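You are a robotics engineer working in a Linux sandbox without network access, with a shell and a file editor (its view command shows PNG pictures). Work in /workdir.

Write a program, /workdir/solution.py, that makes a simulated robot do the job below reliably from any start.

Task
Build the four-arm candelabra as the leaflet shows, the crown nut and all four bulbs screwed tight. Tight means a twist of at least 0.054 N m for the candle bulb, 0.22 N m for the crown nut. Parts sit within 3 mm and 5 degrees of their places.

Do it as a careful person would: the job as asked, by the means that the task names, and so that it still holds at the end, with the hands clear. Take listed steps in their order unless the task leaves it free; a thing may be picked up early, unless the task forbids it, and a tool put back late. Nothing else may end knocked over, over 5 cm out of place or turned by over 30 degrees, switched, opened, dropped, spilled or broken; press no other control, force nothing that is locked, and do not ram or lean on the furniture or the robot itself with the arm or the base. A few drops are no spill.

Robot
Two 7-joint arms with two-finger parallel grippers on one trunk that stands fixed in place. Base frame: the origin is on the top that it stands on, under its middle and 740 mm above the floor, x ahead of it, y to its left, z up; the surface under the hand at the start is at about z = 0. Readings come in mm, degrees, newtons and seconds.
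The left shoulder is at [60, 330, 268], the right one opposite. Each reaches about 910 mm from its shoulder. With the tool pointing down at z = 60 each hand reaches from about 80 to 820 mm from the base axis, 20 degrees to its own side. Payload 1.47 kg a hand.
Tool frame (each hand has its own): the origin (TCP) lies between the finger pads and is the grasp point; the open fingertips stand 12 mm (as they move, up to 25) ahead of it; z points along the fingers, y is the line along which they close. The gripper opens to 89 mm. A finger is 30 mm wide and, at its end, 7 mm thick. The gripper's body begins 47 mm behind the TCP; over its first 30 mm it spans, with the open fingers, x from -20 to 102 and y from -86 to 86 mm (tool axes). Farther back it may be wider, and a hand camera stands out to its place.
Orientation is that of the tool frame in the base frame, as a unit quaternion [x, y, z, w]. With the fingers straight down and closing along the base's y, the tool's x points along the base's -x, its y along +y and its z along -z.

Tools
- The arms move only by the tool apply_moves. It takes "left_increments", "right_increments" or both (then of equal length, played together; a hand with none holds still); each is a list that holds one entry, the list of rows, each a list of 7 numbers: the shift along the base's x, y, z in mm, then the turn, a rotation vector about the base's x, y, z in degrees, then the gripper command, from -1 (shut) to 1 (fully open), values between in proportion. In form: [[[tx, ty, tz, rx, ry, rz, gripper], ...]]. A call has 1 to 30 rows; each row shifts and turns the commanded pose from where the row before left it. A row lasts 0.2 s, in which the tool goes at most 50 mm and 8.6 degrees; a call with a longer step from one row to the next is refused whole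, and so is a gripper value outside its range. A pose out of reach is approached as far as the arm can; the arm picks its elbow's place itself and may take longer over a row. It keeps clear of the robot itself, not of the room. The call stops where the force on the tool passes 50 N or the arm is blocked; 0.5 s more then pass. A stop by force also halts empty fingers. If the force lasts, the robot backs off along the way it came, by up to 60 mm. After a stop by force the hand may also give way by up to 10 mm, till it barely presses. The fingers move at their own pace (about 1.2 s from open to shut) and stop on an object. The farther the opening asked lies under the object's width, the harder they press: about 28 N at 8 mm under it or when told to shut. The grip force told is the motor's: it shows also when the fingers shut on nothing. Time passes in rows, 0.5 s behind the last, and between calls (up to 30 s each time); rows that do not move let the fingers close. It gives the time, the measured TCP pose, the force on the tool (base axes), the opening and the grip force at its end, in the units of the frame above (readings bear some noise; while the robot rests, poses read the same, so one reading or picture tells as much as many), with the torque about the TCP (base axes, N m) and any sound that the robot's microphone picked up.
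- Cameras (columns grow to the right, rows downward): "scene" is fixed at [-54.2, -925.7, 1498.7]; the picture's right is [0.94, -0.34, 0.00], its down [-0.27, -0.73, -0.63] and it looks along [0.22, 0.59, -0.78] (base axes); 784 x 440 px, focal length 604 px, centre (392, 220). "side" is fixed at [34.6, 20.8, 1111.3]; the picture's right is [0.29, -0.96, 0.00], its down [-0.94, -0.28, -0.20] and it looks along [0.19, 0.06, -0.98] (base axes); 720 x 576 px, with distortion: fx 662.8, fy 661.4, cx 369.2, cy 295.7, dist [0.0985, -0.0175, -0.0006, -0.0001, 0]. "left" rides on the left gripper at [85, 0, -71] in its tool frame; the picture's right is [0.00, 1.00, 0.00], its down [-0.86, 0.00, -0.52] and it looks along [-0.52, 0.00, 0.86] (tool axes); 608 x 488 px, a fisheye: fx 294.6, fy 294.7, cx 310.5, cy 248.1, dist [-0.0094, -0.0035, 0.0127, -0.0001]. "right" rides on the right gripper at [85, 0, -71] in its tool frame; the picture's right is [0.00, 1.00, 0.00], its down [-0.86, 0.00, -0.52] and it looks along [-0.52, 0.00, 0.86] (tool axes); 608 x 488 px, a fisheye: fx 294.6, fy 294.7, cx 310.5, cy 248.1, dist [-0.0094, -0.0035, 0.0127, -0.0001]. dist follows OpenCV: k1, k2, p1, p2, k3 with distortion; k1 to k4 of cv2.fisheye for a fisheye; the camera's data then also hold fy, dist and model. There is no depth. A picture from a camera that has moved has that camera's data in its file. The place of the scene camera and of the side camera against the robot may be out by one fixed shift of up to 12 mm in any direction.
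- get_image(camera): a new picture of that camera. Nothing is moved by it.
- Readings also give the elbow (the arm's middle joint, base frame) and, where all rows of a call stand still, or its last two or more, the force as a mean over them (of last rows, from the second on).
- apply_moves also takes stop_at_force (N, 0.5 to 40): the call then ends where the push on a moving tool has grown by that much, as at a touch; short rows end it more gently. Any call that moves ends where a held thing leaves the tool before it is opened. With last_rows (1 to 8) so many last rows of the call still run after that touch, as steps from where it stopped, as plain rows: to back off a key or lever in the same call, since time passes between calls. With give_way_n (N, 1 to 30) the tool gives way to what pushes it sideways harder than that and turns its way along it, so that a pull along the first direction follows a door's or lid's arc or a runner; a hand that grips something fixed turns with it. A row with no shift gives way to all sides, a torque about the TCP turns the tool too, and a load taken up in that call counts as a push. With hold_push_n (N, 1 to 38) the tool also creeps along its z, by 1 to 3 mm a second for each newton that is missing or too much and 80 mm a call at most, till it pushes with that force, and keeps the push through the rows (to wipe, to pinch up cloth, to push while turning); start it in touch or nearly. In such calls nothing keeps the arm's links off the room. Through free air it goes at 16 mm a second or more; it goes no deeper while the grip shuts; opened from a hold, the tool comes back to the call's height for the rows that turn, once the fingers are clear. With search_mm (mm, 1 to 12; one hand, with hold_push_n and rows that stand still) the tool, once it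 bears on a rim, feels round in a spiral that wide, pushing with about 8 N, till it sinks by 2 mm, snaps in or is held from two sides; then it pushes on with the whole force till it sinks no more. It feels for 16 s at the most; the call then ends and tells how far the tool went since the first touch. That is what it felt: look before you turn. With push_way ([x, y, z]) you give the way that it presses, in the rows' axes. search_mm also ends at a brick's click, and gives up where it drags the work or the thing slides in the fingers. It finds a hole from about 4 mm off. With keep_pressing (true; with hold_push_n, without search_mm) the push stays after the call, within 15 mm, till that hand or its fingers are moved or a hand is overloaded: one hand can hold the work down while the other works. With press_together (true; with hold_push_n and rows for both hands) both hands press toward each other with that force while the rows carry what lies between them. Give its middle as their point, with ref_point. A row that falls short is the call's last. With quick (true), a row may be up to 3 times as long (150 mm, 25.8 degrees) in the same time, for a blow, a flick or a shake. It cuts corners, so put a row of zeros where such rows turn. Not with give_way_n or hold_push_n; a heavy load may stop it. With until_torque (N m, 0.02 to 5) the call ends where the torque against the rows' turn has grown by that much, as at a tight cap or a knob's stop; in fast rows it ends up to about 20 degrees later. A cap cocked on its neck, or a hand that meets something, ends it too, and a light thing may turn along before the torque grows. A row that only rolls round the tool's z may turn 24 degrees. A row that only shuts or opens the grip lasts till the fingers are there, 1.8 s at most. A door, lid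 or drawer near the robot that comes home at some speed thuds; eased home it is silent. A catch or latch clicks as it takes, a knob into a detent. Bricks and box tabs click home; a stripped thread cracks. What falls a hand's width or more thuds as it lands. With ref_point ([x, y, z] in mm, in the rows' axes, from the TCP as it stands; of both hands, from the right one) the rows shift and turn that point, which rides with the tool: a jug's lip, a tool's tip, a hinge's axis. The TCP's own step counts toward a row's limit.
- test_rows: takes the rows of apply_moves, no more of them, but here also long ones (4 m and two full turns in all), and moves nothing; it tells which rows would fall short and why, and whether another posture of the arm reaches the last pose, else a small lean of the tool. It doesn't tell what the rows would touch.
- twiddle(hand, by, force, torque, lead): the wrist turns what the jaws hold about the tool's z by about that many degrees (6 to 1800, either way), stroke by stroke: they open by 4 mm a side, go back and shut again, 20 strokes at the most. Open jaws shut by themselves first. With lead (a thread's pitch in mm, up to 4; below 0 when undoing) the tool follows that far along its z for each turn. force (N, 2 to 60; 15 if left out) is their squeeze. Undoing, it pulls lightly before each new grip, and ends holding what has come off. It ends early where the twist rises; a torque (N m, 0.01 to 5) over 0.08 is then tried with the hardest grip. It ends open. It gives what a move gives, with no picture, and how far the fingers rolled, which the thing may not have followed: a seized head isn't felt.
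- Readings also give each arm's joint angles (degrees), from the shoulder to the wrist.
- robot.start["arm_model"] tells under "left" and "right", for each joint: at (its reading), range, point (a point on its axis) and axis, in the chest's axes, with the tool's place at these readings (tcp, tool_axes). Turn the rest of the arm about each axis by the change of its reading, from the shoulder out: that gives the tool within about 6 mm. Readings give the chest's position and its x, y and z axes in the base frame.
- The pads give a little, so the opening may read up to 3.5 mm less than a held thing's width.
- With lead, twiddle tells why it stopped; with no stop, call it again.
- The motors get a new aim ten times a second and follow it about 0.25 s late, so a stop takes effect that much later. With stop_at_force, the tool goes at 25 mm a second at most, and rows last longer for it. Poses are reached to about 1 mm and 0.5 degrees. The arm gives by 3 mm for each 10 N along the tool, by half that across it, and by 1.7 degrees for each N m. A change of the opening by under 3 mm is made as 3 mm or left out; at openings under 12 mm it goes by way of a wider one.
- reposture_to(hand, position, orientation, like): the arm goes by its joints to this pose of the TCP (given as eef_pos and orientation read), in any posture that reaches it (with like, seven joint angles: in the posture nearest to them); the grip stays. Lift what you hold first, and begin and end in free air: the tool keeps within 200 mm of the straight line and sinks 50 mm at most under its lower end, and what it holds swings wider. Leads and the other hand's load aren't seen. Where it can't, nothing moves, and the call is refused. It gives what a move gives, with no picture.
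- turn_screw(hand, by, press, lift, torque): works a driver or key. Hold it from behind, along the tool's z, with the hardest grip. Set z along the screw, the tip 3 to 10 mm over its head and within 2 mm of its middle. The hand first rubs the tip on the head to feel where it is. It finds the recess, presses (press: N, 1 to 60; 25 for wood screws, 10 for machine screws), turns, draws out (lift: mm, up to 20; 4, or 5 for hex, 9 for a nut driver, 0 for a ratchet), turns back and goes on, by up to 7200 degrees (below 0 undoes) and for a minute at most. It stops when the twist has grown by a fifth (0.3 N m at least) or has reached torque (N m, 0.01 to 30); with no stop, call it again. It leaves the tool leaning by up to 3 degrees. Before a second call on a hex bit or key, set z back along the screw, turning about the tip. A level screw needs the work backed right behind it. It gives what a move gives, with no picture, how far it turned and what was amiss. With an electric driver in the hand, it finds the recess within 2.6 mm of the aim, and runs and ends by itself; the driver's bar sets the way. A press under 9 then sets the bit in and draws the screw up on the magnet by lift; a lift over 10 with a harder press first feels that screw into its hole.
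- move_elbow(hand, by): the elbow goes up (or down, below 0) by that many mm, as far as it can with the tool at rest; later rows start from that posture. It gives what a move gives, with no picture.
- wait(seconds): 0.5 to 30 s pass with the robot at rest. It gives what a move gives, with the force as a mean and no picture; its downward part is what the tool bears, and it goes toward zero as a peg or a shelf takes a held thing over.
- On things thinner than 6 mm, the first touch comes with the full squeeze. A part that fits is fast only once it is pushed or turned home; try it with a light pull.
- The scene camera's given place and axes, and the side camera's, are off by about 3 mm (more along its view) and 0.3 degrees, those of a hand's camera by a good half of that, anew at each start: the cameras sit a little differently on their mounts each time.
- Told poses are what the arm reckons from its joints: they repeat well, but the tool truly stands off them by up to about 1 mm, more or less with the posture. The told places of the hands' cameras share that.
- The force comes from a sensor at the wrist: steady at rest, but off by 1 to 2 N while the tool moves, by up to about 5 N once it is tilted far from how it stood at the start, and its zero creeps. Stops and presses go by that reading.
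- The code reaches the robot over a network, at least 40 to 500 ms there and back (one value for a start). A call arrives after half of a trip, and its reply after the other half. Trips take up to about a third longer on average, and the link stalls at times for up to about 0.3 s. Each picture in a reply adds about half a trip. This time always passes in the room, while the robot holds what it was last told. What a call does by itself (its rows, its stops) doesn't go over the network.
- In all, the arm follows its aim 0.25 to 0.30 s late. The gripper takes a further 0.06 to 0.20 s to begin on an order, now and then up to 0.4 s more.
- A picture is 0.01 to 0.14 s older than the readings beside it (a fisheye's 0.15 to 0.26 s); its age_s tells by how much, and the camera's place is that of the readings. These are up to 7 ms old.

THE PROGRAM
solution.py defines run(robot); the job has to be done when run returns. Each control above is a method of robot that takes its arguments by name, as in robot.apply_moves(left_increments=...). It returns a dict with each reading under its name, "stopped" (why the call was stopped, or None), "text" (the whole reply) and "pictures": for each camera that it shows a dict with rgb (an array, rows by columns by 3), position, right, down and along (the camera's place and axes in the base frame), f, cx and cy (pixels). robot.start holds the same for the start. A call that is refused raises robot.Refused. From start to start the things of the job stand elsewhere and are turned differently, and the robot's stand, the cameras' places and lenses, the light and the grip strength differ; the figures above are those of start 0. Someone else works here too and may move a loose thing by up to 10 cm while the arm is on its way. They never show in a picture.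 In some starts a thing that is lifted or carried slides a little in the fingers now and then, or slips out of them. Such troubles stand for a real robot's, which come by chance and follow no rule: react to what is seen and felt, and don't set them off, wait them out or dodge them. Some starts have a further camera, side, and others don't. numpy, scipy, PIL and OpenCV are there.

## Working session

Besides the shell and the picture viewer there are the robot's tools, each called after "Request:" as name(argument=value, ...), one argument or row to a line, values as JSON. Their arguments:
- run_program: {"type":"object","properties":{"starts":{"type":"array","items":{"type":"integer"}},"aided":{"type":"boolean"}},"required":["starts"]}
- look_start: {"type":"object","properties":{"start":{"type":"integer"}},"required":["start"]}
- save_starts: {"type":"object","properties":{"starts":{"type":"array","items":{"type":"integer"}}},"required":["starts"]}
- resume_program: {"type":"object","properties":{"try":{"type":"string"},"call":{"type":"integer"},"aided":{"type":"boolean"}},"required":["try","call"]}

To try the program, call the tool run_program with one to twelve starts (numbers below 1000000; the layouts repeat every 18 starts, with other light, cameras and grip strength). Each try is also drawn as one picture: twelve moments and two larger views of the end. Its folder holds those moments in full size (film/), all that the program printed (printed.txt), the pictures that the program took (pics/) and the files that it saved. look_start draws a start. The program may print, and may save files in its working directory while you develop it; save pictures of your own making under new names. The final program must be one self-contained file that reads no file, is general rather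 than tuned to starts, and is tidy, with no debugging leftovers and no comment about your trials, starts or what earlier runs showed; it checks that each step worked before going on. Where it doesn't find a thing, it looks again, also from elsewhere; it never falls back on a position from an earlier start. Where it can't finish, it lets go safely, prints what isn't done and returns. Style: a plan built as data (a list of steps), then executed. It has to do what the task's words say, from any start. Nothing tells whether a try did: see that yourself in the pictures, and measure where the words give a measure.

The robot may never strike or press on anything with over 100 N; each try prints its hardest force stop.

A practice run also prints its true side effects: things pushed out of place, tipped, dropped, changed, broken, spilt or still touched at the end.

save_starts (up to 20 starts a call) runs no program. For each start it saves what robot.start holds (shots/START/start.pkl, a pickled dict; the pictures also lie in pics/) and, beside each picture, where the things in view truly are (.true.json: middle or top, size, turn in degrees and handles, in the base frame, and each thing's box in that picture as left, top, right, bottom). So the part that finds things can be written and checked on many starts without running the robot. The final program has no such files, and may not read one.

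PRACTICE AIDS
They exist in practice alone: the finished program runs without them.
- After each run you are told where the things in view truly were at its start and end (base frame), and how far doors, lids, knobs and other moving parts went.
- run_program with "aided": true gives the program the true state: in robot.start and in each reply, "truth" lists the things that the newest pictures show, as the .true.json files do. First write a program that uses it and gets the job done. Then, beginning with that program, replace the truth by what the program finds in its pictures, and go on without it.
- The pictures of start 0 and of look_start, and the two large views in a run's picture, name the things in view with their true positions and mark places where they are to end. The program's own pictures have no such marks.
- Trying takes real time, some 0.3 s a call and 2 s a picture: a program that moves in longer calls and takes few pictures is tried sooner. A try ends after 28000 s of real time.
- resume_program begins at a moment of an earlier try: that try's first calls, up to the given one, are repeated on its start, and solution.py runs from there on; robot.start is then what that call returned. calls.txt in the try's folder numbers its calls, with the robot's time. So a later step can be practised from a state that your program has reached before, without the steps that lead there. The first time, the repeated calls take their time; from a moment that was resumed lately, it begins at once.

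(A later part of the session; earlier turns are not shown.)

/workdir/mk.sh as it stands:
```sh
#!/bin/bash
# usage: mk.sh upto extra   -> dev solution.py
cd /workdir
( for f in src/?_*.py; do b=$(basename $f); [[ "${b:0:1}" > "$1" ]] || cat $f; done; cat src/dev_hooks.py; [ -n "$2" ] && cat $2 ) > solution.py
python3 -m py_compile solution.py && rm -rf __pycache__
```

```bash
cd /workdir; cat src/f_*.py
```

```text
# ---------------------------------------------------------------- the table and what is on it

# A grip: the point of the part that the pads bear on, the part's width there, the least height of the fingers
# on it, the tool's yaws against it, and the push (N) that seats a part held so.
Grip = namedtuple("Grip", "point width floor yaws push", defaults=((0,), 4))
# entry and thread are a part's heights over its seat where it meets the rim and where its thread takes.
Handling = namedtuple("Handling", "count grips seat entry thread pitch twist", defaults=(0, 0, 0))
HANDLING = {
    ARM: Handling(4, [Grip((8.7, 0, 11.3), 14, 1.3, (0, 180), 7), Grip((HOLDER_AT, 0, 48), 18, 23, (90, 270))],
                  (SOCKET_AT, 0, HUB_TOP), 21),
    NUT: Handling(1, [Grip((0, 0, 16.5), 28, 6.5)], (0, 0, 97), 13, 9.3, 1.25, 0.35),
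    CUP: Handling(4, [Grip((0, 0, 9), 48, 3)], (SOCKET_AT + HOLDER_AT, 0, 104), 42),
    SLEEVE: Handling(4, [Grip((0, 0, 28), 25, 13)], (SOCKET_AT + HOLDER_AT, 0, 108), 38),
    BULB: Handling(4, [Grip((0, 0, 44), 35, 20)], (SOCKET_AT + HOLDER_AT, 0, 130), 16, 7.3, 2.8, 0.1)}


RESTS = {ARM: Frame(turn([0, 2, 0]), 36 * UP), NUT: ORIGIN, CUP: ORIGIN, SLEEVE: ORIGIN, BULB: standing(8 * UP)}
ROBOT = np.vstack([[x, y, z] + radius * way(np.arange(0, 360, 8))
                   for x, y, radius, top in [(60, 330, 62, 330), (60, -330, 62, 330), (0, 0, 48, 600)]
                   for z in range(0, top, 8)])
SURE = 0.48


def spins(shape):
    """The turns about its own axis that leave a part looking the same."""
    return [0] if shape is ARM else range(0, 360, 15)


def likenesses(thing):
    """The frames that fit a part equally well; for a round part that is not upright, those whose y is level."""
    level = bearing(thing.frame.R[2])
    yaws = spins(thing.shape) if thing.shape is ARM or abs(thing.frame.axis[2]) > 0.98 else (level, level + 180)
    ends = [ORIGIN, SLEEVE.upended] if thing.shape is SLEEVE else [ORIGIN]
    return [thing.frame @ standing([0, 0, 0], yaw) @ end for yaw in yaws for end in ends]


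class Cell:
    """What is known of the table and the things on it.

    fitted tells how high each part stands over its seat; doubts are places where a part was not as it had seemed.
    """

    def __init__(self, start):
        self.furniture, self.loose, self.stand, self.fitted, self.doubts = {}, [], None, {}, []
        spots = grid(np.arange(-500, 1200, 6.0), np.arange(-1000, 1200, 6.0), [0])[:, :, 0]
        views = [View(start["pictures"][camera]) for camera in ("scene", "left", "right")]
        top = ndimage.binary_opening(share(views, spots, TABLE, 0) > 0, np.ones((5, 5)))
        patches = ndimage.label(top)[0]
        points = spots[patches == 1 + np.argmax(np.bincount(patches[top] - 1))]
        self.table = standing([0, 0, 0], min(np.arange(-75, 75, 0.5), key=lambda yaw: np.ptp(points @ way(yaw))))
        points = self.table.inverse()(points)
        self.far, self.ends = points[:, 0].max(), (points[:, 1].min(), points[:, 1].max())
        self.near = points[:, 0].min()

    def on_table(self, points, margin=0):
        x, y, _ = np.moveaxis(self.table.inverse()(points), -1, 0)
        return np.min([x - self.near, self.far - x, y - self.ends[0], self.ends[1] - y], 0) > margin

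    def seat(self, shape, place):
        return self.stand @ standing(spin(90 * place) @ HANDLING[shape].seat, 90 * place)

    def part(self, shape, place):
        return Thing(shape, standing(self.fitted[shape, place] * UP) @ self.seat(shape, place))

    def candelabra(self):
        return [Thing(STAND, self.stand)] + [self.part(*key) for key in self.fitted] if self.stand else []

    def things(self):
        return [*self.furniture.values(), *self.candelabra(), *self.loose]

    def free_places(self, shape):
        return [place for place in range(HANDLING[shape].count) if (shape, place) not in self.fitted]

    def missing(self, shape):
        return len(self.free_places(shape)) - sum(thing.shape is shape for thing in self.loose)

    def spots(self, step):
        """A grid of points at the table's height, and which of them are on it."""
        spots = grid(np.arange(-200, 1000.0, step), np.arange(-900, 900.0, step), [0])[:, :, 0]
        return spots, self.on_table(spots)

    def find_furniture(self, views):
        taken = []
        for shape, step in ((LEAFLET, 10), (ARM_RACK, 7), (BULB_RACK, 7)):
            spots, allowed = self.spots(step)
            for thing in taken:
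                allowed &= length((spots - thing.middle)[..., :2]) > 130
            for frame in guesses(views, shape, ORIGIN, spots, allowed, 1):
                self.furniture[shape] = Thing(shape, frame)
                taken.append(self.furniture[shape])

    def find_stand(self, views):
        """Finds the stand; once it has parts on it, they tell its turn."""
        if self.fitted and self.track(views):
            return True
        for frame in guesses(views, STAND, ORIGIN, *self.spots(5), 3):
            motion, found = fit(views, [Thing(STAND, frame)], frame, [5, 5, 0, 0, 0, 0], (8, 5, 3, 2))
            if found > 0.35:
                self.stand = standing(motion(frame.p), self.stand.yaw if self.stand else 0)
                if self.fitted:
                    points = self.stand.inverse()(np.vstack([self.part(*key).skin for key in self.fitted]))
                    colours = np.concatenate([shape.colours for shape, _ in self.fitted])
                    self.stand = max((standing(self.stand.p, yaw) for yaw in range(0, 360, 2)),
                                     key=lambda stand: share(views, stand(points[::5]), colours[::5]).mean())
                return not self.fitted or self.track(views)
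        return False

    def measure(self, views, thing):
        """Fits a loose thing to the views and gives the share of its contour that was found."""
        tilting = 0 if abs(thing.frame.axis[2]) > 0.999 and thing.shape not in (ARM, BULB) else 1.5
        pivot = standing(thing.frame.p if thing.frame.axis[2] > 0.99 else thing.middle)
        motion, found = fit(views, [thing], pivot, [4, 4, 0, tilting, tilting, 4], (7, 4, 2, 2))
        if found > SURE:
            thing.frame = motion @ thing.frame
        return found

    def search(self, views, shape):
        """Adds the missing parts of a kind that stand upright on the table or in a rack to the loose ones."""
        spots, allowed = self.spots(4)
        low = np.vstack([ROBOT] + [thing.skin for thing in self.things() if thing.shape in (LEAFLET, STAND)])
        taken = cKDTree(low[(low[:, 2] < 60)][:, :2])
        allowed[allowed] = taken.query(spots[allowed][:, :2], distance_upper_bound=9)[0] > 8
        things = [Thing(shape, frame) for frame in guesses(views, shape, RESTS[shape], spots, allowed, 9)]
        for found, thing in sorted([(self.measure(views, t), t) for t in things], key=lambda entry: -entry[0]):
            others = self.doubts + [other.middle for other in self.loose]
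            if found > SURE and self.missing(shape) and all(length(thing.middle - point) > 22 for point in others):
                self.loose.append(thing)

    def confirm(self, views, shape, place, height):
        """Enters a part as fitted if the views show it about that high over the seat, and tells whether they do."""
        self.fitted[shape, place] = height
        thing = self.part(shape, place)
        motion, found = fit(views, [thing], thing.frame, [2, 2, 2, 0, 0, 0])
        coloured = share(views, motion(thing.skin), shape.colours, 0.8).mean()
        say("   STAYED", shape.name, found, coloured, thing.frame.inverse()(motion(thing.frame.p)))  #DEV
        if found < SURE or coloured < 0.35:
            del self.fitted[shape, place]
        return (shape, place) in self.fitted

    def traces(self, views, shape):
        """The places where most of the views show a kind's colour, the largest first."""
        spots, allowed = self.spots(7)
        voxels = spots[:, :, None] + np.arange(6, 200, 7)[:, None] * UP
        allowed &= self.on_table(spots, 50) & (spots[..., 0] > 60)
        allowed &= cKDTree(ROBOT).query(spots, distance_upper_bound=70)[0] > 63
        if LEAFLET in self.furniture:
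            x, y, _ = np.moveaxis(self.furniture[LEAFLET].frame.inverse()(spots), -1, 0)
            allowed &= (x < 0) | (abs(y) > 250)
        there = allowed[..., None] & ((voxels[..., 2] < 60) | (length(spots - self.stand.p) < 150)[..., None])
        there[there] = share(views, voxels[there], shape.colour, 0) > 0.6
        patches = ndimage.label(ndimage.binary_dilation(there))[0][there]
        sizes = np.bincount(patches)
        say("   TRACES", shape.name, np.sort(sizes)[::-1][:8])  #DEV
        return [voxels[there][patches == k].mean(0) for k in np.argsort(-sizes)[:5] if sizes[k] > 7]

    def locate(self, views, shape, starts):
        """Adds the part that fits the views best from one of these frames, if that is a good fit and a new part."""
        def fitted(frame):
            middle = standing(frame(shape.middle))
            nearest = sorted(views, key=lambda view: length(view.camera.p - middle.p))[:8]
            motion, found = fit(nearest, [Thing(shape, frame)], middle, [5, 5, 5, 12, 12, 12], (5, 3, 2, 2, 2))
            return found, Thing(shape, motion @ frame)

        _, thing = max(map(fitted, starts), key=lambda entry: entry[0])
        found, thing = max(fitted(thing.frame), fitted(thing.frame @ shape.upended), key=lambda entry: entry[0])
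        lowest = thing.skin[:, 2].min()
        say("   LOCATE", shape.name, found, thing.middle, tilt(thing.frame.axis), lowest)  #DEV
        known = any(length(thing.middle - other.middle) < 12 for other in self.things() if other.shape is shape)
        if known or lowest < -5 or found < (0.55 if shape is ARM else 0.64):
            return
        for place, frame in itertools.product(self.free_places(shape), likenesses(thing)):
            off = self.seat(shape, place).inverse() @ frame
            if length(off.p[:2]) < 4 and abs(off.p[2]) < HANDLING[shape].thread + 3 and length(turn_of(off.R)) < 10:
                self.fitted[shape, place] = max(0, off.p[2]) * bool(HANDLING[shape].pitch)
                return
        if lowest < 5:
            level = shape is not ARM and abs(thing.frame.axis[2]) > 0.99
            R = turn(-swing(thing.frame.axis * np.sign(thing.frame.axis[2])) * level) @ thing.frame.R
            thing.frame = Frame(R, thing.middle - R @ shape.middle)
            thing.frame.p[2] -= thing.skin[:, 2].min()
        self.loose.append(thing)

    def find_strays(self, views, shape):
        """Seeks missing parts that have fallen, onto a seat or anywhere else; gives the places that stay unclear."""
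        for place in self.free_places(shape):
            if self.missing(shape):
                self.confirm(views, shape, place, HANDLING[shape].thread / 2)
        bare = [view.without(self.things()) for view in views]
        points = self.traces(bare, shape)
        for point in points:
            if self.missing(shape):
                self.locate(views, shape, attitudes(bare, shape, point, 8))
        return points if self.missing(shape) else []

    def doubt(self, thing):
        self.loose.remove(thing)
        self.doubts.append(thing.middle)

    def track(self, views):
        """Follows the candelabra through small shifts and tells whether it is still there."""
        motion, found = fit(views, self.candelabra(), self.stand, [3, 3, 0, 0, 0, 1], (8, 5, 3, 2))
        say("   TRACK", found, (self.stand.inverse() @ motion @ self.stand).p, motion.yaw)  #DEV
        if found > 0.4:
            self.stand = motion @ self.stand
        return found > 0.4

    def sight(self, views, shape, place):
        """The frame of a seat as the views show the candelabra close round it."""
        seat, things = self.seat(shape, place), self.candelabra()
        rim = standing(seat.p + HANDLING[shape].entry * UP)
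        motion, found = fit(views, things, rim, [2, 2, 0, 0, 0, 0], (6, 3, 2), 58)
        say("   SIGHT", found, motion(rim.p) - rim.p)  #DEV
        if found < 0.3:
            raise Failed(f"the place for the {shape.name} was not seen")
        return motion @ seat

    def obstacles(self, without=None, more=ROBOT[:0]):
        points = np.vstack([ROBOT, more] + [thing.skin for thing in self.things() if thing is not without])
        return cKDTree(points, balanced_tree=False, compact_nodes=False)

    def clearance(self, obstacles, body, poses, enough=25):
        """The least room between the body and anything else in these poses, up to what is enough.

        A wall is taken to stand behind the table, with fittings that jut out higher up.
        """
        for pose in poses:
            frame = frame_of(pose)
            wrist = self.table.inverse()(frame(-WRIST_BACK * UP))
            points = frame(body)
            enough = min(enough, frame(WRIST)[:, 2].min(), self.far + 20 - (points @ self.table.R[:, 0]).max(),
                         self.far - 30 - wrist[0] - 0.8 * max(0, wrist[2] - 480))
            if enough < 2:
                break
            enough = min(enough, obstacles.query(points, distance_upper_bound=enough)[0].min())
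        return enough
```

```bash
cd /workdir; cat src/g_*.py
```

```text
# ---------------------------------------------------------------- choosing grasps, places and ways

HIGH, HOVER, NEAR, SPARE = 330, 110, 60, 20
LEANS, STEEPEST = (0, 15, 25, 35, 45, 55, -15, -25, -35, -45, -70), 58
LAID = {ARM: [(88, 0, 0), (-88, 0, 0)], BULB: [(0, 80, 0), (0, -80, 0)]}
DETOUR = 60


def holds(thing):
    """The ways to hold a part where it is: as a held part, and the tool's frame for it."""
    ground = thing.skin[:, 2].min() + 1.5
    for grip, frame in itertools.product(HANDLING[thing.shape].grips, likenesses(thing)):
        tip = fingertip(grip.width)
        corners = grid([-16, 16], np.array([-0.5, 0.5]) * (grip.width + SPARE + 15), [tip]).reshape(-1, 3)
        for yaw, lean in itertools.product(grip.yaws, LEANS):
            R = axes_of(pose_of([0, 0, 0], yaw, (0, lean)))
            if tilt(-frame.R @ R[:, 2]) < STEEPEST:
                hold = Frame(R, grip.point - R @ [-11 * frame.R[2] @ R[:, 0], 0, tip - 10])
                hold.p[2] += max(0, grip.floor - hold(corners)[:, 2].min())
                tool = frame @ hold
                tool.p[2] += max(0, ground - tool(corners)[:, 2].min())
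                yield Held(thing.shape, tool.inverse() @ frame, grip), tool


def lift_for(frame):
    return 28 if frame.p[2] > 4 else 8


def outlook(pose, entry):
    """From where the camera sees the seat past the part that is to be set there with this pose."""
    return shifted(pose, (entry + 52) * UP + (60 + min(0, pose[5])) * way(pose[3]))


def risen(pose):
    return [pose, shifted(pose, max(0, 280 - pose[2]) * UP)]


def varied(options, count=30):
    """The first so many options whose poses, their last entries, are not close to that of an earlier one."""
    poses = []
    for cost, option in options:
        if all(length(option[-1] - pose) > 20 for pose in poses):
            poses.append(option[-1])
            yield cost, option
        if len(poses) == count:
            return


class Planner:
    """Rates poses by the strain on the arm and by the room round the gripper."""

    def __init__(self, cell):
        self.cell, self.misses = cell, []

    def risk(self, obstacles, body, poses, enough=18, least=5):
        room = self.cell.clearance(obstacles, body, [poses[0], *between(poses, 18, 12)], enough)
        return (enough - room) / 4 if room > least else np.inf

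    def effort(self, hand, *poses):
        """The strain in these poses, and a cost for leaning and for going again where a try has failed."""
        lean = length(poses[0][4:])
        again = sum(other is hand and length(poses[0] - pose) < 50 for other, pose in self.misses)
        return max(map(hand.strain, poses)) + lean / 10 + 3 * again if lean < STEEPEST else np.inf

    def route(self, hand, other, goal):
        """The poses to go through to above the goal, at the lowest clear height; none if there is no clear way."""
        obstacles, body = self.cell.obstacles(more=frame_of(other.aim)(other.body)), hand.body
        lowest = max(hand.aim[2], goal[2])
        options = [((z - lowest) / 60, list(hand.way_over(hand.aim, goal, z)))
                   for z in np.arange(lowest, max(lowest, HIGH) + 20, 20)]

        def surcharge(over):
            return self.risk(obstacles, body, over, 25) + self.risk(obstacles, body, [over[-1], goal], 12)

        return next(([over[0], *over, over[-1]] for _, over in cheapest_first(options, surcharge)), None)

    def placements(self, hand, held):
        """The ways to set a held part on a free seat, best first: the place, the part's turn and the pose."""
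        handling, obstacles = HANDLING[held.shape], self.cell.obstacles()
        fingers = gripper_skin(held.grip.width + SPARE)
        options = []
        for place, yaw in itertools.product(self.cell.free_places(held.shape), spins(held.shape)):
            pose = hand.pose_for(self.cell.seat(held.shape, place) @ standing([0, 0, 0], yaw) @ held.frame.inverse())
            cost = self.effort(hand, pose, outlook(pose, handling.entry), backed(pose, NEAR))
            options.append((cost + bool(handling.pitch) * hand.unwound(pose) / 60, (place, yaw, pose)))

        def surcharge(option):
            low, high = shifted(option[2], 7 * UP), shifted(option[2], (handling.entry + 22) * UP)
            return max(self.risk(obstacles, fingers, [backed(low, NEAR), low, high], least=3),
                       self.risk(obstacles, np.vstack([fingers, held.skin]),
                                 [high, *risen(outlook(option[2], handling.entry))]))

        return cheapest_first(options, surcharge)

    def grasps(self, hands, things):
        """The ways to take one of the things, best first: hand, thing, hold and pose.

        Things near the stand go first, as it grows over them, and holds that reach no seat come last, as a detour.
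        """
        obstacles, placing, options = functools.cache(self.cell.obstacles), {}, []
        for hand, thing in itertools.product(hands, things):
            haste = min(length((thing.middle - self.cell.stand.p)[:2]), 260) / 10 + 0.5 * hand.parked
            for held, tool in holds(thing):
                pose = hand.pose_for(tool)
                cost = self.effort(hand, pose, backed(pose, HOVER)) + hand.stretch(pose) / 1000 + haste
                options.append((cost + 8 * HANDLING[thing.shape].grips.index(held.grip), (hand, thing, held, pose)))

        def surcharge(option):
            hand, thing, held, pose = option
            fingers = gripper_skin(held.grip.width + SPARE)
            low, lifted = shifted(pose, 7 * UP), shifted(pose, lift_for(thing.frame) * UP)
            risk = self.risk(obstacles(thing), fingers, [low, backed(low, HOVER)])
            if risk == np.inf or obstacles(thing).query(hand.wrist(pose))[0] < 60:
                return np.inf
            risk = max(risk, self.risk(obstacles(thing), np.vstack([fingers, held.skin]),
                                       [backed(lifted, 15), *risen(backed(lifted, HOVER))], 12))
            key = hand, *np.round(turn_of(held.frame.R) / 5), *np.round(held.frame.p / 3)
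            if key not in placing:
                placing[key] = next(self.placements(hand, held), [DETOUR])[0]
            return risk + placing[key]

        return cheapest_first(options, surcharge)

    def regrasps(self, hands, thing):
        """The hands that can screw a part in from straight above, best first, with the pose to begin in."""
        obstacles, (held, tool) = self.cell.obstacles(), next(holds(thing))
        poses = [hand.posed(tool.p, MID_WIND + 135 * hand.sign) for hand in hands]
        options = [(self.effort(hand, pose, backed(pose, NEAR)), (hand, pose)) for hand, pose in zip(hands, poses)]
        return cheapest_first(options, lambda option: self.risk(
            obstacles, gripper_skin(held.grip.width + SPARE),
            [shifted(option[1], 7 * UP), option[1] + [0, 0, 7, 360, 0, 0]]))

    def asides(self, hand, other):
        """The poses that set the held part down on free ground, as near to rest as the hand can lean; best first."""
        held, obstacles, (spots, allowed) = hand.held, self.cell.obstacles(), self.cell.spots(40)
        spots = spots[allowed & (length(spots - self.cell.stand.p) > 220) & self.cell.on_table(spots - [80, 0, 0])]
        options = []
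        for spot in spots[obstacles.query(spots + 10 * UP)[0] > 70]:
            shared = min(10, other.strain(other.posed(spot + 30 * UP, MID_WIND)))
            for yaw, rotation in itertools.product(range(0, 360, 45), LAID.get(held.shape, [(0, 0, 0)])):
                ideal = hand.pose_for(Frame(spin(yaw) @ turn(rotation), spot) @ held.frame.inverse())
                pose = np.r_[ideal[:4], np.clip(ideal[4:], (-15, -25), (15, 55))]
                pose = shifted(pose, spot - frame_of(pose)(held.middle))
                pose[2] -= frame_of(pose)(hand.body)[:, 2].min()
                cost = self.effort(hand, pose, backed(pose, HOVER)) + length(pose[4:] - ideal[4:]) / 2 + shared
                options.append((cost, (pose,)))
        return cheapest_first(options, lambda option: self.risk(
            obstacles, hand.body, [option[0], *risen(backed(option[0], HOVER))], 40, 15))
```

```bash
cd /workdir; cat src/h_*.py; cat src/dev_hooks.py
```

```text
# ---------------------------------------------------------------- moving about and looking

LOOKOUTS = [(300, 60), (330, 15), (500, 5), (470, -30), (290, -20), (290, -55)]
CLOSE_UPS = [(40, 80, 150), (130, 20, 170), (220, 80, 190), (310, 50, 150), (175, 60, 230)]


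class Crew:
    """The two hands at the table. One of them moves at a time, while the other is parked."""

    def __init__(self, robot):
        self.cell = Cell(robot.start)
        self.planner = Planner(self.cell)
        self.hands = Hand(robot, "left"), Hand(robot, "right")
        self.winds = itertools.cycle((90, 200, 35, 290))

    def other(self, hand):
        return self.hands[hand is self.hands[0]]

    def travel(self, hand, goal, *then):
        """Goes to the goal if the arm can get there and on through the other poses, and tells whether it did."""
        hand.raise_elbow()
        route = self.planner.route(hand, self.other(hand), goal)
        trouble = hand.shortfall([*route, goal, *then]) if route else "no way"
        if trouble and "another posture" not in trouble:
            return False
        for leg in np.array_split(route, len(route) // 4):
            if not hand.move(*leg):
                return False
            hand.raise_elbow()
        return not hand.shortfall([goal, *then]) and hand.move(goal, rest=2)

    def reach(self, hand, *poses):
        self.park(self.other(hand))
        return self.travel(hand, *poses)

    def park(self, hand):
        if hand.parked:
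            return
        wind, obstacles = np.clip(hand.wind(hand.aim), 45, 315), self.cell.obstacles()
        poses = [hand.posed(hand.around(280, heading, HIGH), wind) for heading in range(40, -50, -15)]
        poses.sort(key=lambda pose: self.planner.risk(obstacles, hand.body, [pose], 30))
        if not any(self.travel(hand, pose) for pose in poses):
            raise Failed(f"the {hand.side} hand could not get out of the way")
        hand.parked = True

    def withdraw(self, hand):
        """Leaves the things by the way that the hand came in; what has stuck fast is left where it is."""
        if hand.refuge is not None:
            if hand.held and not hand.move(shifted(hand.aim, 25 * UP), step=3, stop_at_force=8):
                hand.held = None
            if not hand.held:
                hand.grip(max(hand.opening, hand.width + SPARE))
            refuge, hand.refuge = hand.refuge, None
            hand.go(np.r_[refuge, hand.aim[3:]], step=15)

    def looks(self, hand, poses):
        views, obstacles = [], self.cell.obstacles()
        hand.grip(OPEN)
        for pose in poses:
            if hand.strain(pose) < np.inf and self.cell.clearance(obstacles, hand.body, risen(pose)) > 15:
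                if self.reach(hand, pose):
                    views.append(hand.look())
        return views

    def look_round(self, hands):
        wind = next(self.winds)
        return [view for hand in sorted(hands, key=lambda hand: hand.parked)
                for view in self.looks(hand, [hand.posed(hand.around(*spot, HIGH), wind, 20) for spot in LOOKOUTS])]

    def look_at(self, hand, point):
        poses = [(hand.posed(point + z * UP, wind), aside) for wind, aside, z in CLOSE_UPS]
        return self.looks(hand, [shifted(pose, aside * way(pose[3])) for pose, aside in poses])

    def calibrate(self, hand, views):
        """Corrects the hand's camera and measures the bare stand with it; far views fill in for close ones."""
        close, before = self.look_at(hand, self.cell.stand.p), hand.mount.copy()
        close += [view for view in views if view.mount is hand.mount and len(close) < 3]
        stand = standing(self.cell.stand.p * [1, 1, 0], socket_yaw(close, self.cell.stand))
        stand, found = calibrate(close, hand.mount, stand) if close else (None, 0)
        say("CALIBRATED", hand.side, len(close), found, hand.mount, stand.p, stand.yaw)  #DEV
        if found < 0.55:
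            hand.mount[:] = before
            return False
        self.cell.stand = stand
        return True

    def find_parts(self, views):
        cell = self.cell
        cell.loose = [thing for thing in cell.loose if cell.measure(views, thing) > SURE]
        for shape in filter(cell.missing, HANDLING):
            cell.search(views, shape)
        for shape in filter(cell.missing, HANDLING):
            for point in cell.find_strays(views, shape)[:1]:
                close = []
                for hand in sorted(self.hands, key=lambda hand: length(hand.shoulder - point)):
                    close += self.look_at(hand, point) if len(close) < 4 else []
                if len(close) > 1:
                    cell.locate(close, shape, attitudes([v.without(cell.things()) for v in close], shape, point, 8))

    def survey(self):
        """Finds the stand and, with empty hands, all else; it looks from further places while anything is missing."""
        cell, free = self.cell, [hand for hand in self.hands if not hand.held]
        unsure = [] if cell.fitted else free
        for _ in range(3):
            views = self.look_round(free)
            if not views or not cell.find_stand(views):
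                continue
            if len(free) == 2:
                cell.find_furniture(views)
            unsure = [hand for hand in sorted(unsure, key=lambda hand: hand.parked) if not self.calibrate(hand, views)]
            if len(free) == 2:
                self.find_parts(views)
            say("SURVEY", [(t.shape.name, t.middle, round(t.frame.yaw)) for t in cell.things()])  #DEV
            if not unsure and (len(free) < 2 or not any(map(cell.missing, HANDLING))):
                return
        if cell.stand is None:
            raise Failed("the stand was not found")

    def show(self, hand):
        """Holds the part out to the other hand's camera, which sees from the side how it lies between the fingers."""
        other = self.other(hand)
        other.grip(0)
        for x, z in itertools.product((300, 240, 360), (270, 300)):
            shown = hand.pose_for(frame_of(pose_of([x, 30 * hand.sign, z], 0, (-45 * hand.sign, 0))))
            eyes = [other.pose_for(frame_of(pose_of(shown[:3] + [0, -gap * hand.sign, 60], 0, (15 * hand.sign, 0))))
                    for gap in (140, 175, 210)]
            if self.reach(hand, shown) and any(self.travel(other, eye) for eye in eyes):
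                return hand.remeasure(other.look())
        raise Failed(f"the {hand.held.shape.name} could not be shown to the other hand")


# ---------------------------------------------------------------- the job

POKES = [np.zeros(3), *(1.2 * way(np.arange(0, 360, 90))), *(2.2 * way(np.arange(45, 405, 60)))]


class Job(Crew):
    """screwing is the hand that is still on a part which it has started on its thread, with the part's place."""

    def __init__(self, robot):
        super().__init__(robot)
        self.tight, self.screwing = set(), None

    # taking

    def close_on(self, hand, pose, width):
        """Goes in along the tool to the pose and grips what is there."""
        hand.refuge = hand.aim[:3]
        hand.move(pose, step=5, rest=2, stop_at_force=6)
        if length(hand.measured()[:3] - pose[:3]) > 3.5:
            raise Failed("the fingers met something on their way in")
        hand.grip(0)
        if abs(hand.width + 0.5 - width) > 3.5:
            raise Failed("the fingers did not close on the part")

    def go_for(self, shape):
        """Brings a hand to above a loose part that it can take."""
        things = [thing for thing in self.cell.loose if thing.shape is shape]
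        for cost, (hand, thing, held, pose) in varied(self.planner.grasps(self.hands, things)):
            say("TAKE", shape.name, hand.side, thing.middle, pose, cost)  #DEV
            self.park(self.other(hand))
            seats = [option[-1] for _, option in varied(self.planner.placements(hand, held), 5)]
            troubles = (hand.shortfall([*hand.way_over(hand.aim, seat, 280), seat]) for seat in seats)
            if seats and all(trouble and "another posture" not in trouble for trouble in troubles):
                continue
            hand.grip(held.grip.width + SPARE)
            if self.reach(hand, backed(pose, HOVER), pose):
                return hand, thing, held, pose, bool(seats)
        raise Failed(f"no {shape.name} is in reach" if things else f"no {shape.name} was found")

    def take(self, shape):
        hand, thing, held, pose, direct = self.go_for(shape)
        hold = thing.frame.inverse() @ frame_of(pose)
        for distance in (HOVER, NEAR):
            if distance != HOVER:
                hand.go(backed(pose, distance), step=20, rest=2)
            found = self.cell.measure([hand.look()], thing)
            say("   MEASURE", found, thing.frame.p, turn_of(thing.frame.R))  #DEV
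            if found < SURE:
                self.cell.doubt(thing)
                raise Failed(f"the {shape.name} is not where it was")
            pose = hand.pose_for(thing.frame @ hold, hand.wind(pose))
        self.planner.misses.append((hand, pose))
        self.close_on(hand, pose, held.grip.width)
        self.cell.loose.remove(thing)
        frame = frame_of(pose) @ held.frame
        held.frame, held.width = frame_of(hand.measured()).inverse() @ frame, hand.width
        held.frame.p[1] -= held.frame(np.array(held.grip.point))[1]
        held.home = frame if direct and tilt(frame.axis) < 5 else None
        hand.held = held
        lifted = shifted(hand.aim, lift_for(frame) * UP)
        hand.go(lifted, step=6)
        hand.go(backed(lifted, HOVER), step=25, rest=2)
        hand.refuge = None
        hand.look()
        self.planner.misses.pop()
        return hand

    # setting in and down

    def lower(self, hand, seat, pose_at, entry, bottom, enough):
        """Feels the held part past a rim at the entry height down to the bottom, or far enough toward it."""
        shape = hand.held.shape
        pressing = dict(hold_push_n=hand.held.grip.push, push_way=[0, 0, -1])

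        def height():
            return (hand.carries().p - seat.p)[2]

        def press():
            before = np.inf
            while bottom + 1.5 < height() < before - 2:
                before = height()
                hand.move(hand.aim, rest=6, give_way_n=1.5, **pressing)
                say("   PRESSED", hand.carries().p - seat.p)  #DEV

        for poke in POKES[:None if shape is NUT else 3]:
            hand.go(shifted(hand.aim, max(0, entry + 4 - height()) * UP), shifted(pose_at(entry + 4), poke), step=5, rest=1)
            hand.move(shifted(pose_at(bottom - 4), poke), step=1.2, stop_at_force=2.5)
            say("   TOUCH", hand.carries().p - seat.p)  #DEV
            press()
            if height() > enough and shape is not NUT:
                hand.move(hand.aim, rest=2, search_mm=2.5, **pressing)
                say("   SEARCHED", hand.carries().p - seat.p)  #DEV
            if height() < enough:
                return
        hand.held.doubted = shape is ARM
        raise Failed(f"the {shape.name} did not go in")

    def sight(self, hand, views, shape, place):
        """Adds a view of the seat and gives the seat's frame, unless the candelabra or the held part has moved far."""
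        before = hand.held and hand.held.frame.axis
        views.append(hand.look())
        if hand.held and (hand.held.doubted or length(hand.held.frame.axis - before) > 0.15):
            raise Failed(f"the {shape.name} has moved between the fingers")
        if len(views) == 1 and not self.cell.track(views):
            raise Failed("the candelabra is not where it was")
        return self.cell.sight(views, shape, place)

    def set_in(self, hand):
        shape, handling, views = hand.held.shape, HANDLING[hand.held.shape], []
        if hand.held.doubted:
            self.show(hand)
        for cost, (place, yaw, pose) in varied(self.planner.placements(hand, hand.held)):
            say("SET", shape.name, place, pose, cost)  #DEV
            if self.reach(hand, outlook(pose, handling.entry), pose):
                break
        else:
            self.put_down(hand)
            raise Failed(f"the {shape.name} could not be brought to a seat as it was held")

        def pose_at(height):
            return hand.pose_for(seat @ standing(height * UP, yaw) @ hand.held.frame.inverse(), hand.wind(pose))

        seat = self.sight(hand, views, shape, place)
        hand.go(pose_at(handling.entry + 22), step=20, rest=2)
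        hand.refuge = hand.aim[:3]
        seat = self.sight(hand, views, shape, place)
        self.planner.misses.append((hand, pose))
        self.lower(hand, seat, pose_at, handling.entry, handling.thread, handling.entry - 2.2 if handling.pitch else 5)
        self.planner.misses.pop()
        if handling.pitch and length(hand.aim[4:]) < 3:
            self.start_thread(hand, seat)
            self.screwing = hand, place
        self.cell.fitted[shape, place] = (hand.carries().p - seat.p)[2] if handling.pitch else 0
        opening, hand.held = hand.width + SPARE, None
        if not self.screwing:
            self.let_go(hand, opening, shape, place)

    def let_go(self, hand, opening, shape, place):
        """Opens, draws back and makes sure that the part has stayed on its seat."""
        hand.grip(opening)
        hand.go(backed(hand.aim, 20), step=7)
        hand.go(backed(hand.aim, NEAR - 20), step=20, rest=2)
        hand.refuge = self.screwing = None
        if not self.cell.confirm([hand.look()], shape, place, self.cell.fitted[shape, place]):
            raise Failed(f"the {shape.name} did not stay on its seat")

    def put_back(self, hand):
        """Returns the held part to where it was taken from."""
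        home, lift = hand.held.home, lift_for(hand.held.home)

        def pose_at(height):
            return hand.pose_for(standing(height * UP) @ home @ hand.held.frame.inverse())

        if hand.held.doubted:
            self.show(hand)
        if self.reach(hand, backed(pose_at(lift), HOVER), pose_at(0)):
            hand.refuge = hand.aim[:3]
            hand.go(pose_at(lift), step=5, stop_at_force=6)
            self.lower(hand, home, pose_at, lift - 6, 0, 5)
            hand.held = None

    def put_down(self, hand):
        """Returns the held part to its place if it can, or else sets it down on free ground."""
        if hand.held.home:
            with contextlib.suppress(Failed):
                self.put_back(hand)
            self.withdraw(hand)
        if hand.held:
            for _, (pose,) in varied(self.planner.asides(hand, self.other(hand))):
                if self.reach(hand, backed(pose, HOVER), pose):
                    hand.refuge = hand.aim[:3]
                    hand.move(shifted(pose, -20 * UP), step=4, stop_at_force=3)
                    hand.held = None
                    return self.withdraw(hand)
            raise Failed(f"there is no free ground for the {hand.held.shape.name}")

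    # screwing

    def stroke(self, hand):
        """Turns clockwise as far as the last joint goes, pressing lightly."""
        stroke = hand.sign * (hand.wind(hand.aim) - MID_WIND) + 150
        hand.move(hand.aim - [0, 0, 0, stroke, 0, 0], degrees=15, hold_push_n=3.5, give_way_n=1.5, until_torque=0.12)

    def start_thread(self, hand, seat):
        self.stroke(hand)
        say("   STROKE", hand.carries().p - seat.p)  #DEV
        if (hand.carries().p - seat.p)[2] > HANDLING[hand.held.shape].thread + 1.3:
            raise Failed(f"the {hand.held.shape.name} did not take its thread")

    def regrasp(self, shape, place):
        width = HANDLING[shape].grips[0].width
        for _, (hand, pose) in self.planner.regrasps(self.hands, self.cell.part(shape, place)):
            hand.grip(width + SPARE)
            if self.reach(hand, backed(pose, NEAR), pose):
                break
        else:
            raise Failed(f"the {shape.name} is out of reach for screwing")
        pose[:2] = self.sight(hand, [], shape, place).p[:2]
        hand.go(backed(pose, NEAR))
        self.close_on(hand, pose, width)
        self.stroke(hand)
        return hand

    def screw(self, hand, shape, place):
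        """Turns stroke by stroke till a fresh grip meets the full twist at once."""
        handling, start = HANDLING[shape], hand.aim[2] - self.cell.fitted[shape, place]
        for _ in range(7):
            hand.work("twiddle", by=1080, lead=handling.pitch, torque=handling.twist)
            self.cell.fitted[shape, place] = hand.aim[2] - start
            say("   TWIDDLED", hand.aim[2] - start, hand.reply["stopped"], hand.reply.get("fingers rolled"))  #DEV
            if "torque asked for" in str(hand.reply["stopped"]) and abs(hand.reply["fingers rolled"]) < 30:
                break
        else:
            raise Failed(f"the {shape.name} did not get tight")
        self.cell.fitted[shape, place] = 0
        opening = handling.grips[0].width + SPARE
        if shape is BULB:
            self.straighten(hand, opening, self.cell.seat(shape, place))
        self.let_go(hand, opening, shape, place)
        self.tight.add((shape, place))

    def straighten(self, hand, opening, seat):
        """Screwing a bulb turns its arm in the socket; shutting the fingers across the bulb's place turns it back."""
        middle = hand.posed(seat.p, MID_WIND)[3]
        yaw = middle + wrap(seat.yaw - middle, 180)
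        hand.grip(opening)
        hand.go(np.r_[hand.aim[:3], yaw, hand.aim[4:]], degrees=15)
        hand.go(pose_of([*seat.p[:2], hand.aim[2]], yaw), rest=1)
        hand.grip(0)

    # steps

    def insert(self, shape, count):
        """Sets parts of a kind in till that many are on the candelabra."""
        while HANDLING[shape].count - len(self.cell.free_places(shape)) < count:
            self.set_in(next((hand for hand in self.hands if hand.held), None) or self.take(shape))

    def tighten(self, shape):
        """Screws down whatever part of that kind is set in and not yet tight."""
        if self.screwing:
            self.screw(self.screwing[0], shape, self.screwing[1])
        for key in [key for key in self.cell.fitted if key[0] is shape and key not in self.tight]:
            self.screw(self.regrasp(*key), *key)

    def recover(self, give_up_part):
        self.screwing = None
        for hand in self.hands:
            self.withdraw(hand)
            if hand.held and give_up_part:
                self.put_down(hand)

    def stand_clear(self):
        for hand in self.hands:
            self.park(hand)


Step = namedtuple("Step", "title action arguments")
PLAN = [
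    Step("find the stand and the parts", Job.survey, ()),
    *[Step(f"set in arm {n}", Job.insert, (ARM, n)) for n in range(1, 5)],
    Step("set on the crown nut", Job.insert, (NUT, 1)),
    Step("screw the crown nut tight", Job.tighten, (NUT,)),
    *[Step(f"set on drip cup {n}", Job.insert, (CUP, n)) for n in range(1, 5)],
    *[Step(f"set on sleeve {n}", Job.insert, (SLEEVE, n)) for n in range(1, 5)],
    *[step for n in range(1, 5) for step in (Step(f"set in bulb {n}", Job.insert, (BULB, n)),
                                             Step(f"screw bulb {n} tight", Job.tighten, (BULB,)))],
    Step("take the hands clear", Job.stand_clear, ()),
]
TRIES = 9


def carry_out(job, step):
    """Tries a step several times, looking the table over again after each failure."""
    for attempt in range(TRIES):
        try:
            if attempt:
                job.recover(give_up_part=attempt % 3 == 0)
                job.survey()
            say("STEP", step.title, attempt)  #DEV
            step.action(job, *step.arguments)
            return True
        except Failed as trouble:
            print(f"{step.title}: {trouble}")
            say("FAILED", step.title, trouble)  #DEV
    return False


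def run(robot):
    job = Job(robot)
    for number, step in enumerate(PLAN):
        if not carry_out(job, step):
            with contextlib.suppress(Failed):
                job.recover(give_up_part=True)
                job.stand_clear()
            print("Not done:", "; ".join(step.title for step in PLAN[number:-1]))
            return
    print("The candelabra is built.")
import pickle, time
LOG = open('log.txt', 'w')
np.set_printoptions(suppress=True, precision=1, linewidth=200)
CALLS = [0]; SHOTS = []
def say(*a):
    print(*[round(float(x), 2) if isinstance(x, (float, np.floating)) else x for x in a], file=LOG, flush=True)
def trace(hand, control, arguments):
    r = hand.reply
    extra = {k: v for k, v in r.items() if not k.startswith(('left_', 'right_', 'chest', 'stops so')) and k not in ('text', 'time', 'pictures', 'truth') and v is not None and 'joints allow' not in k and not k.startswith('stopped in')}
    opts = {k: v for k, v in arguments.items() if 'increments' not in k and k != 'hand'}
    say('   .', r['time'], hand.side[0], control[:5], hand.measured(), 'F', hand.read('wrist_force'), 'Mz', float(hand.read('moment')[2]), 'w', float(hand.read('width')), 'j', hand.read('joint angles').round().astype(int), opts or '', str(extra)[:170] if extra else '')
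def keep(hand, view, picture):
    view.tag = len(SHOTS)
    SHOTS.append(dict(side=hand.side, picture={k: v for k, v in picture.items() if k != 'rgb'}, R=view.tool.R, p=view.tool.p.copy(), opening=hand.width, held=hand.held and (hand.held.shape.name, hand.held.frame.R.copy(), hand.held.frame.p.copy()), mount=hand.mount.copy(), time=hand.reply['time']))
    pickle.dump(SHOTS, open('shots.pkl', 'wb'))
    say('   # pic', view.tag)
```

```bash
cd /workdir; cp -r src dev/src_bak_027; ./mk.sh z; wc -l solution.py
```

```text
1683 solution.py
```

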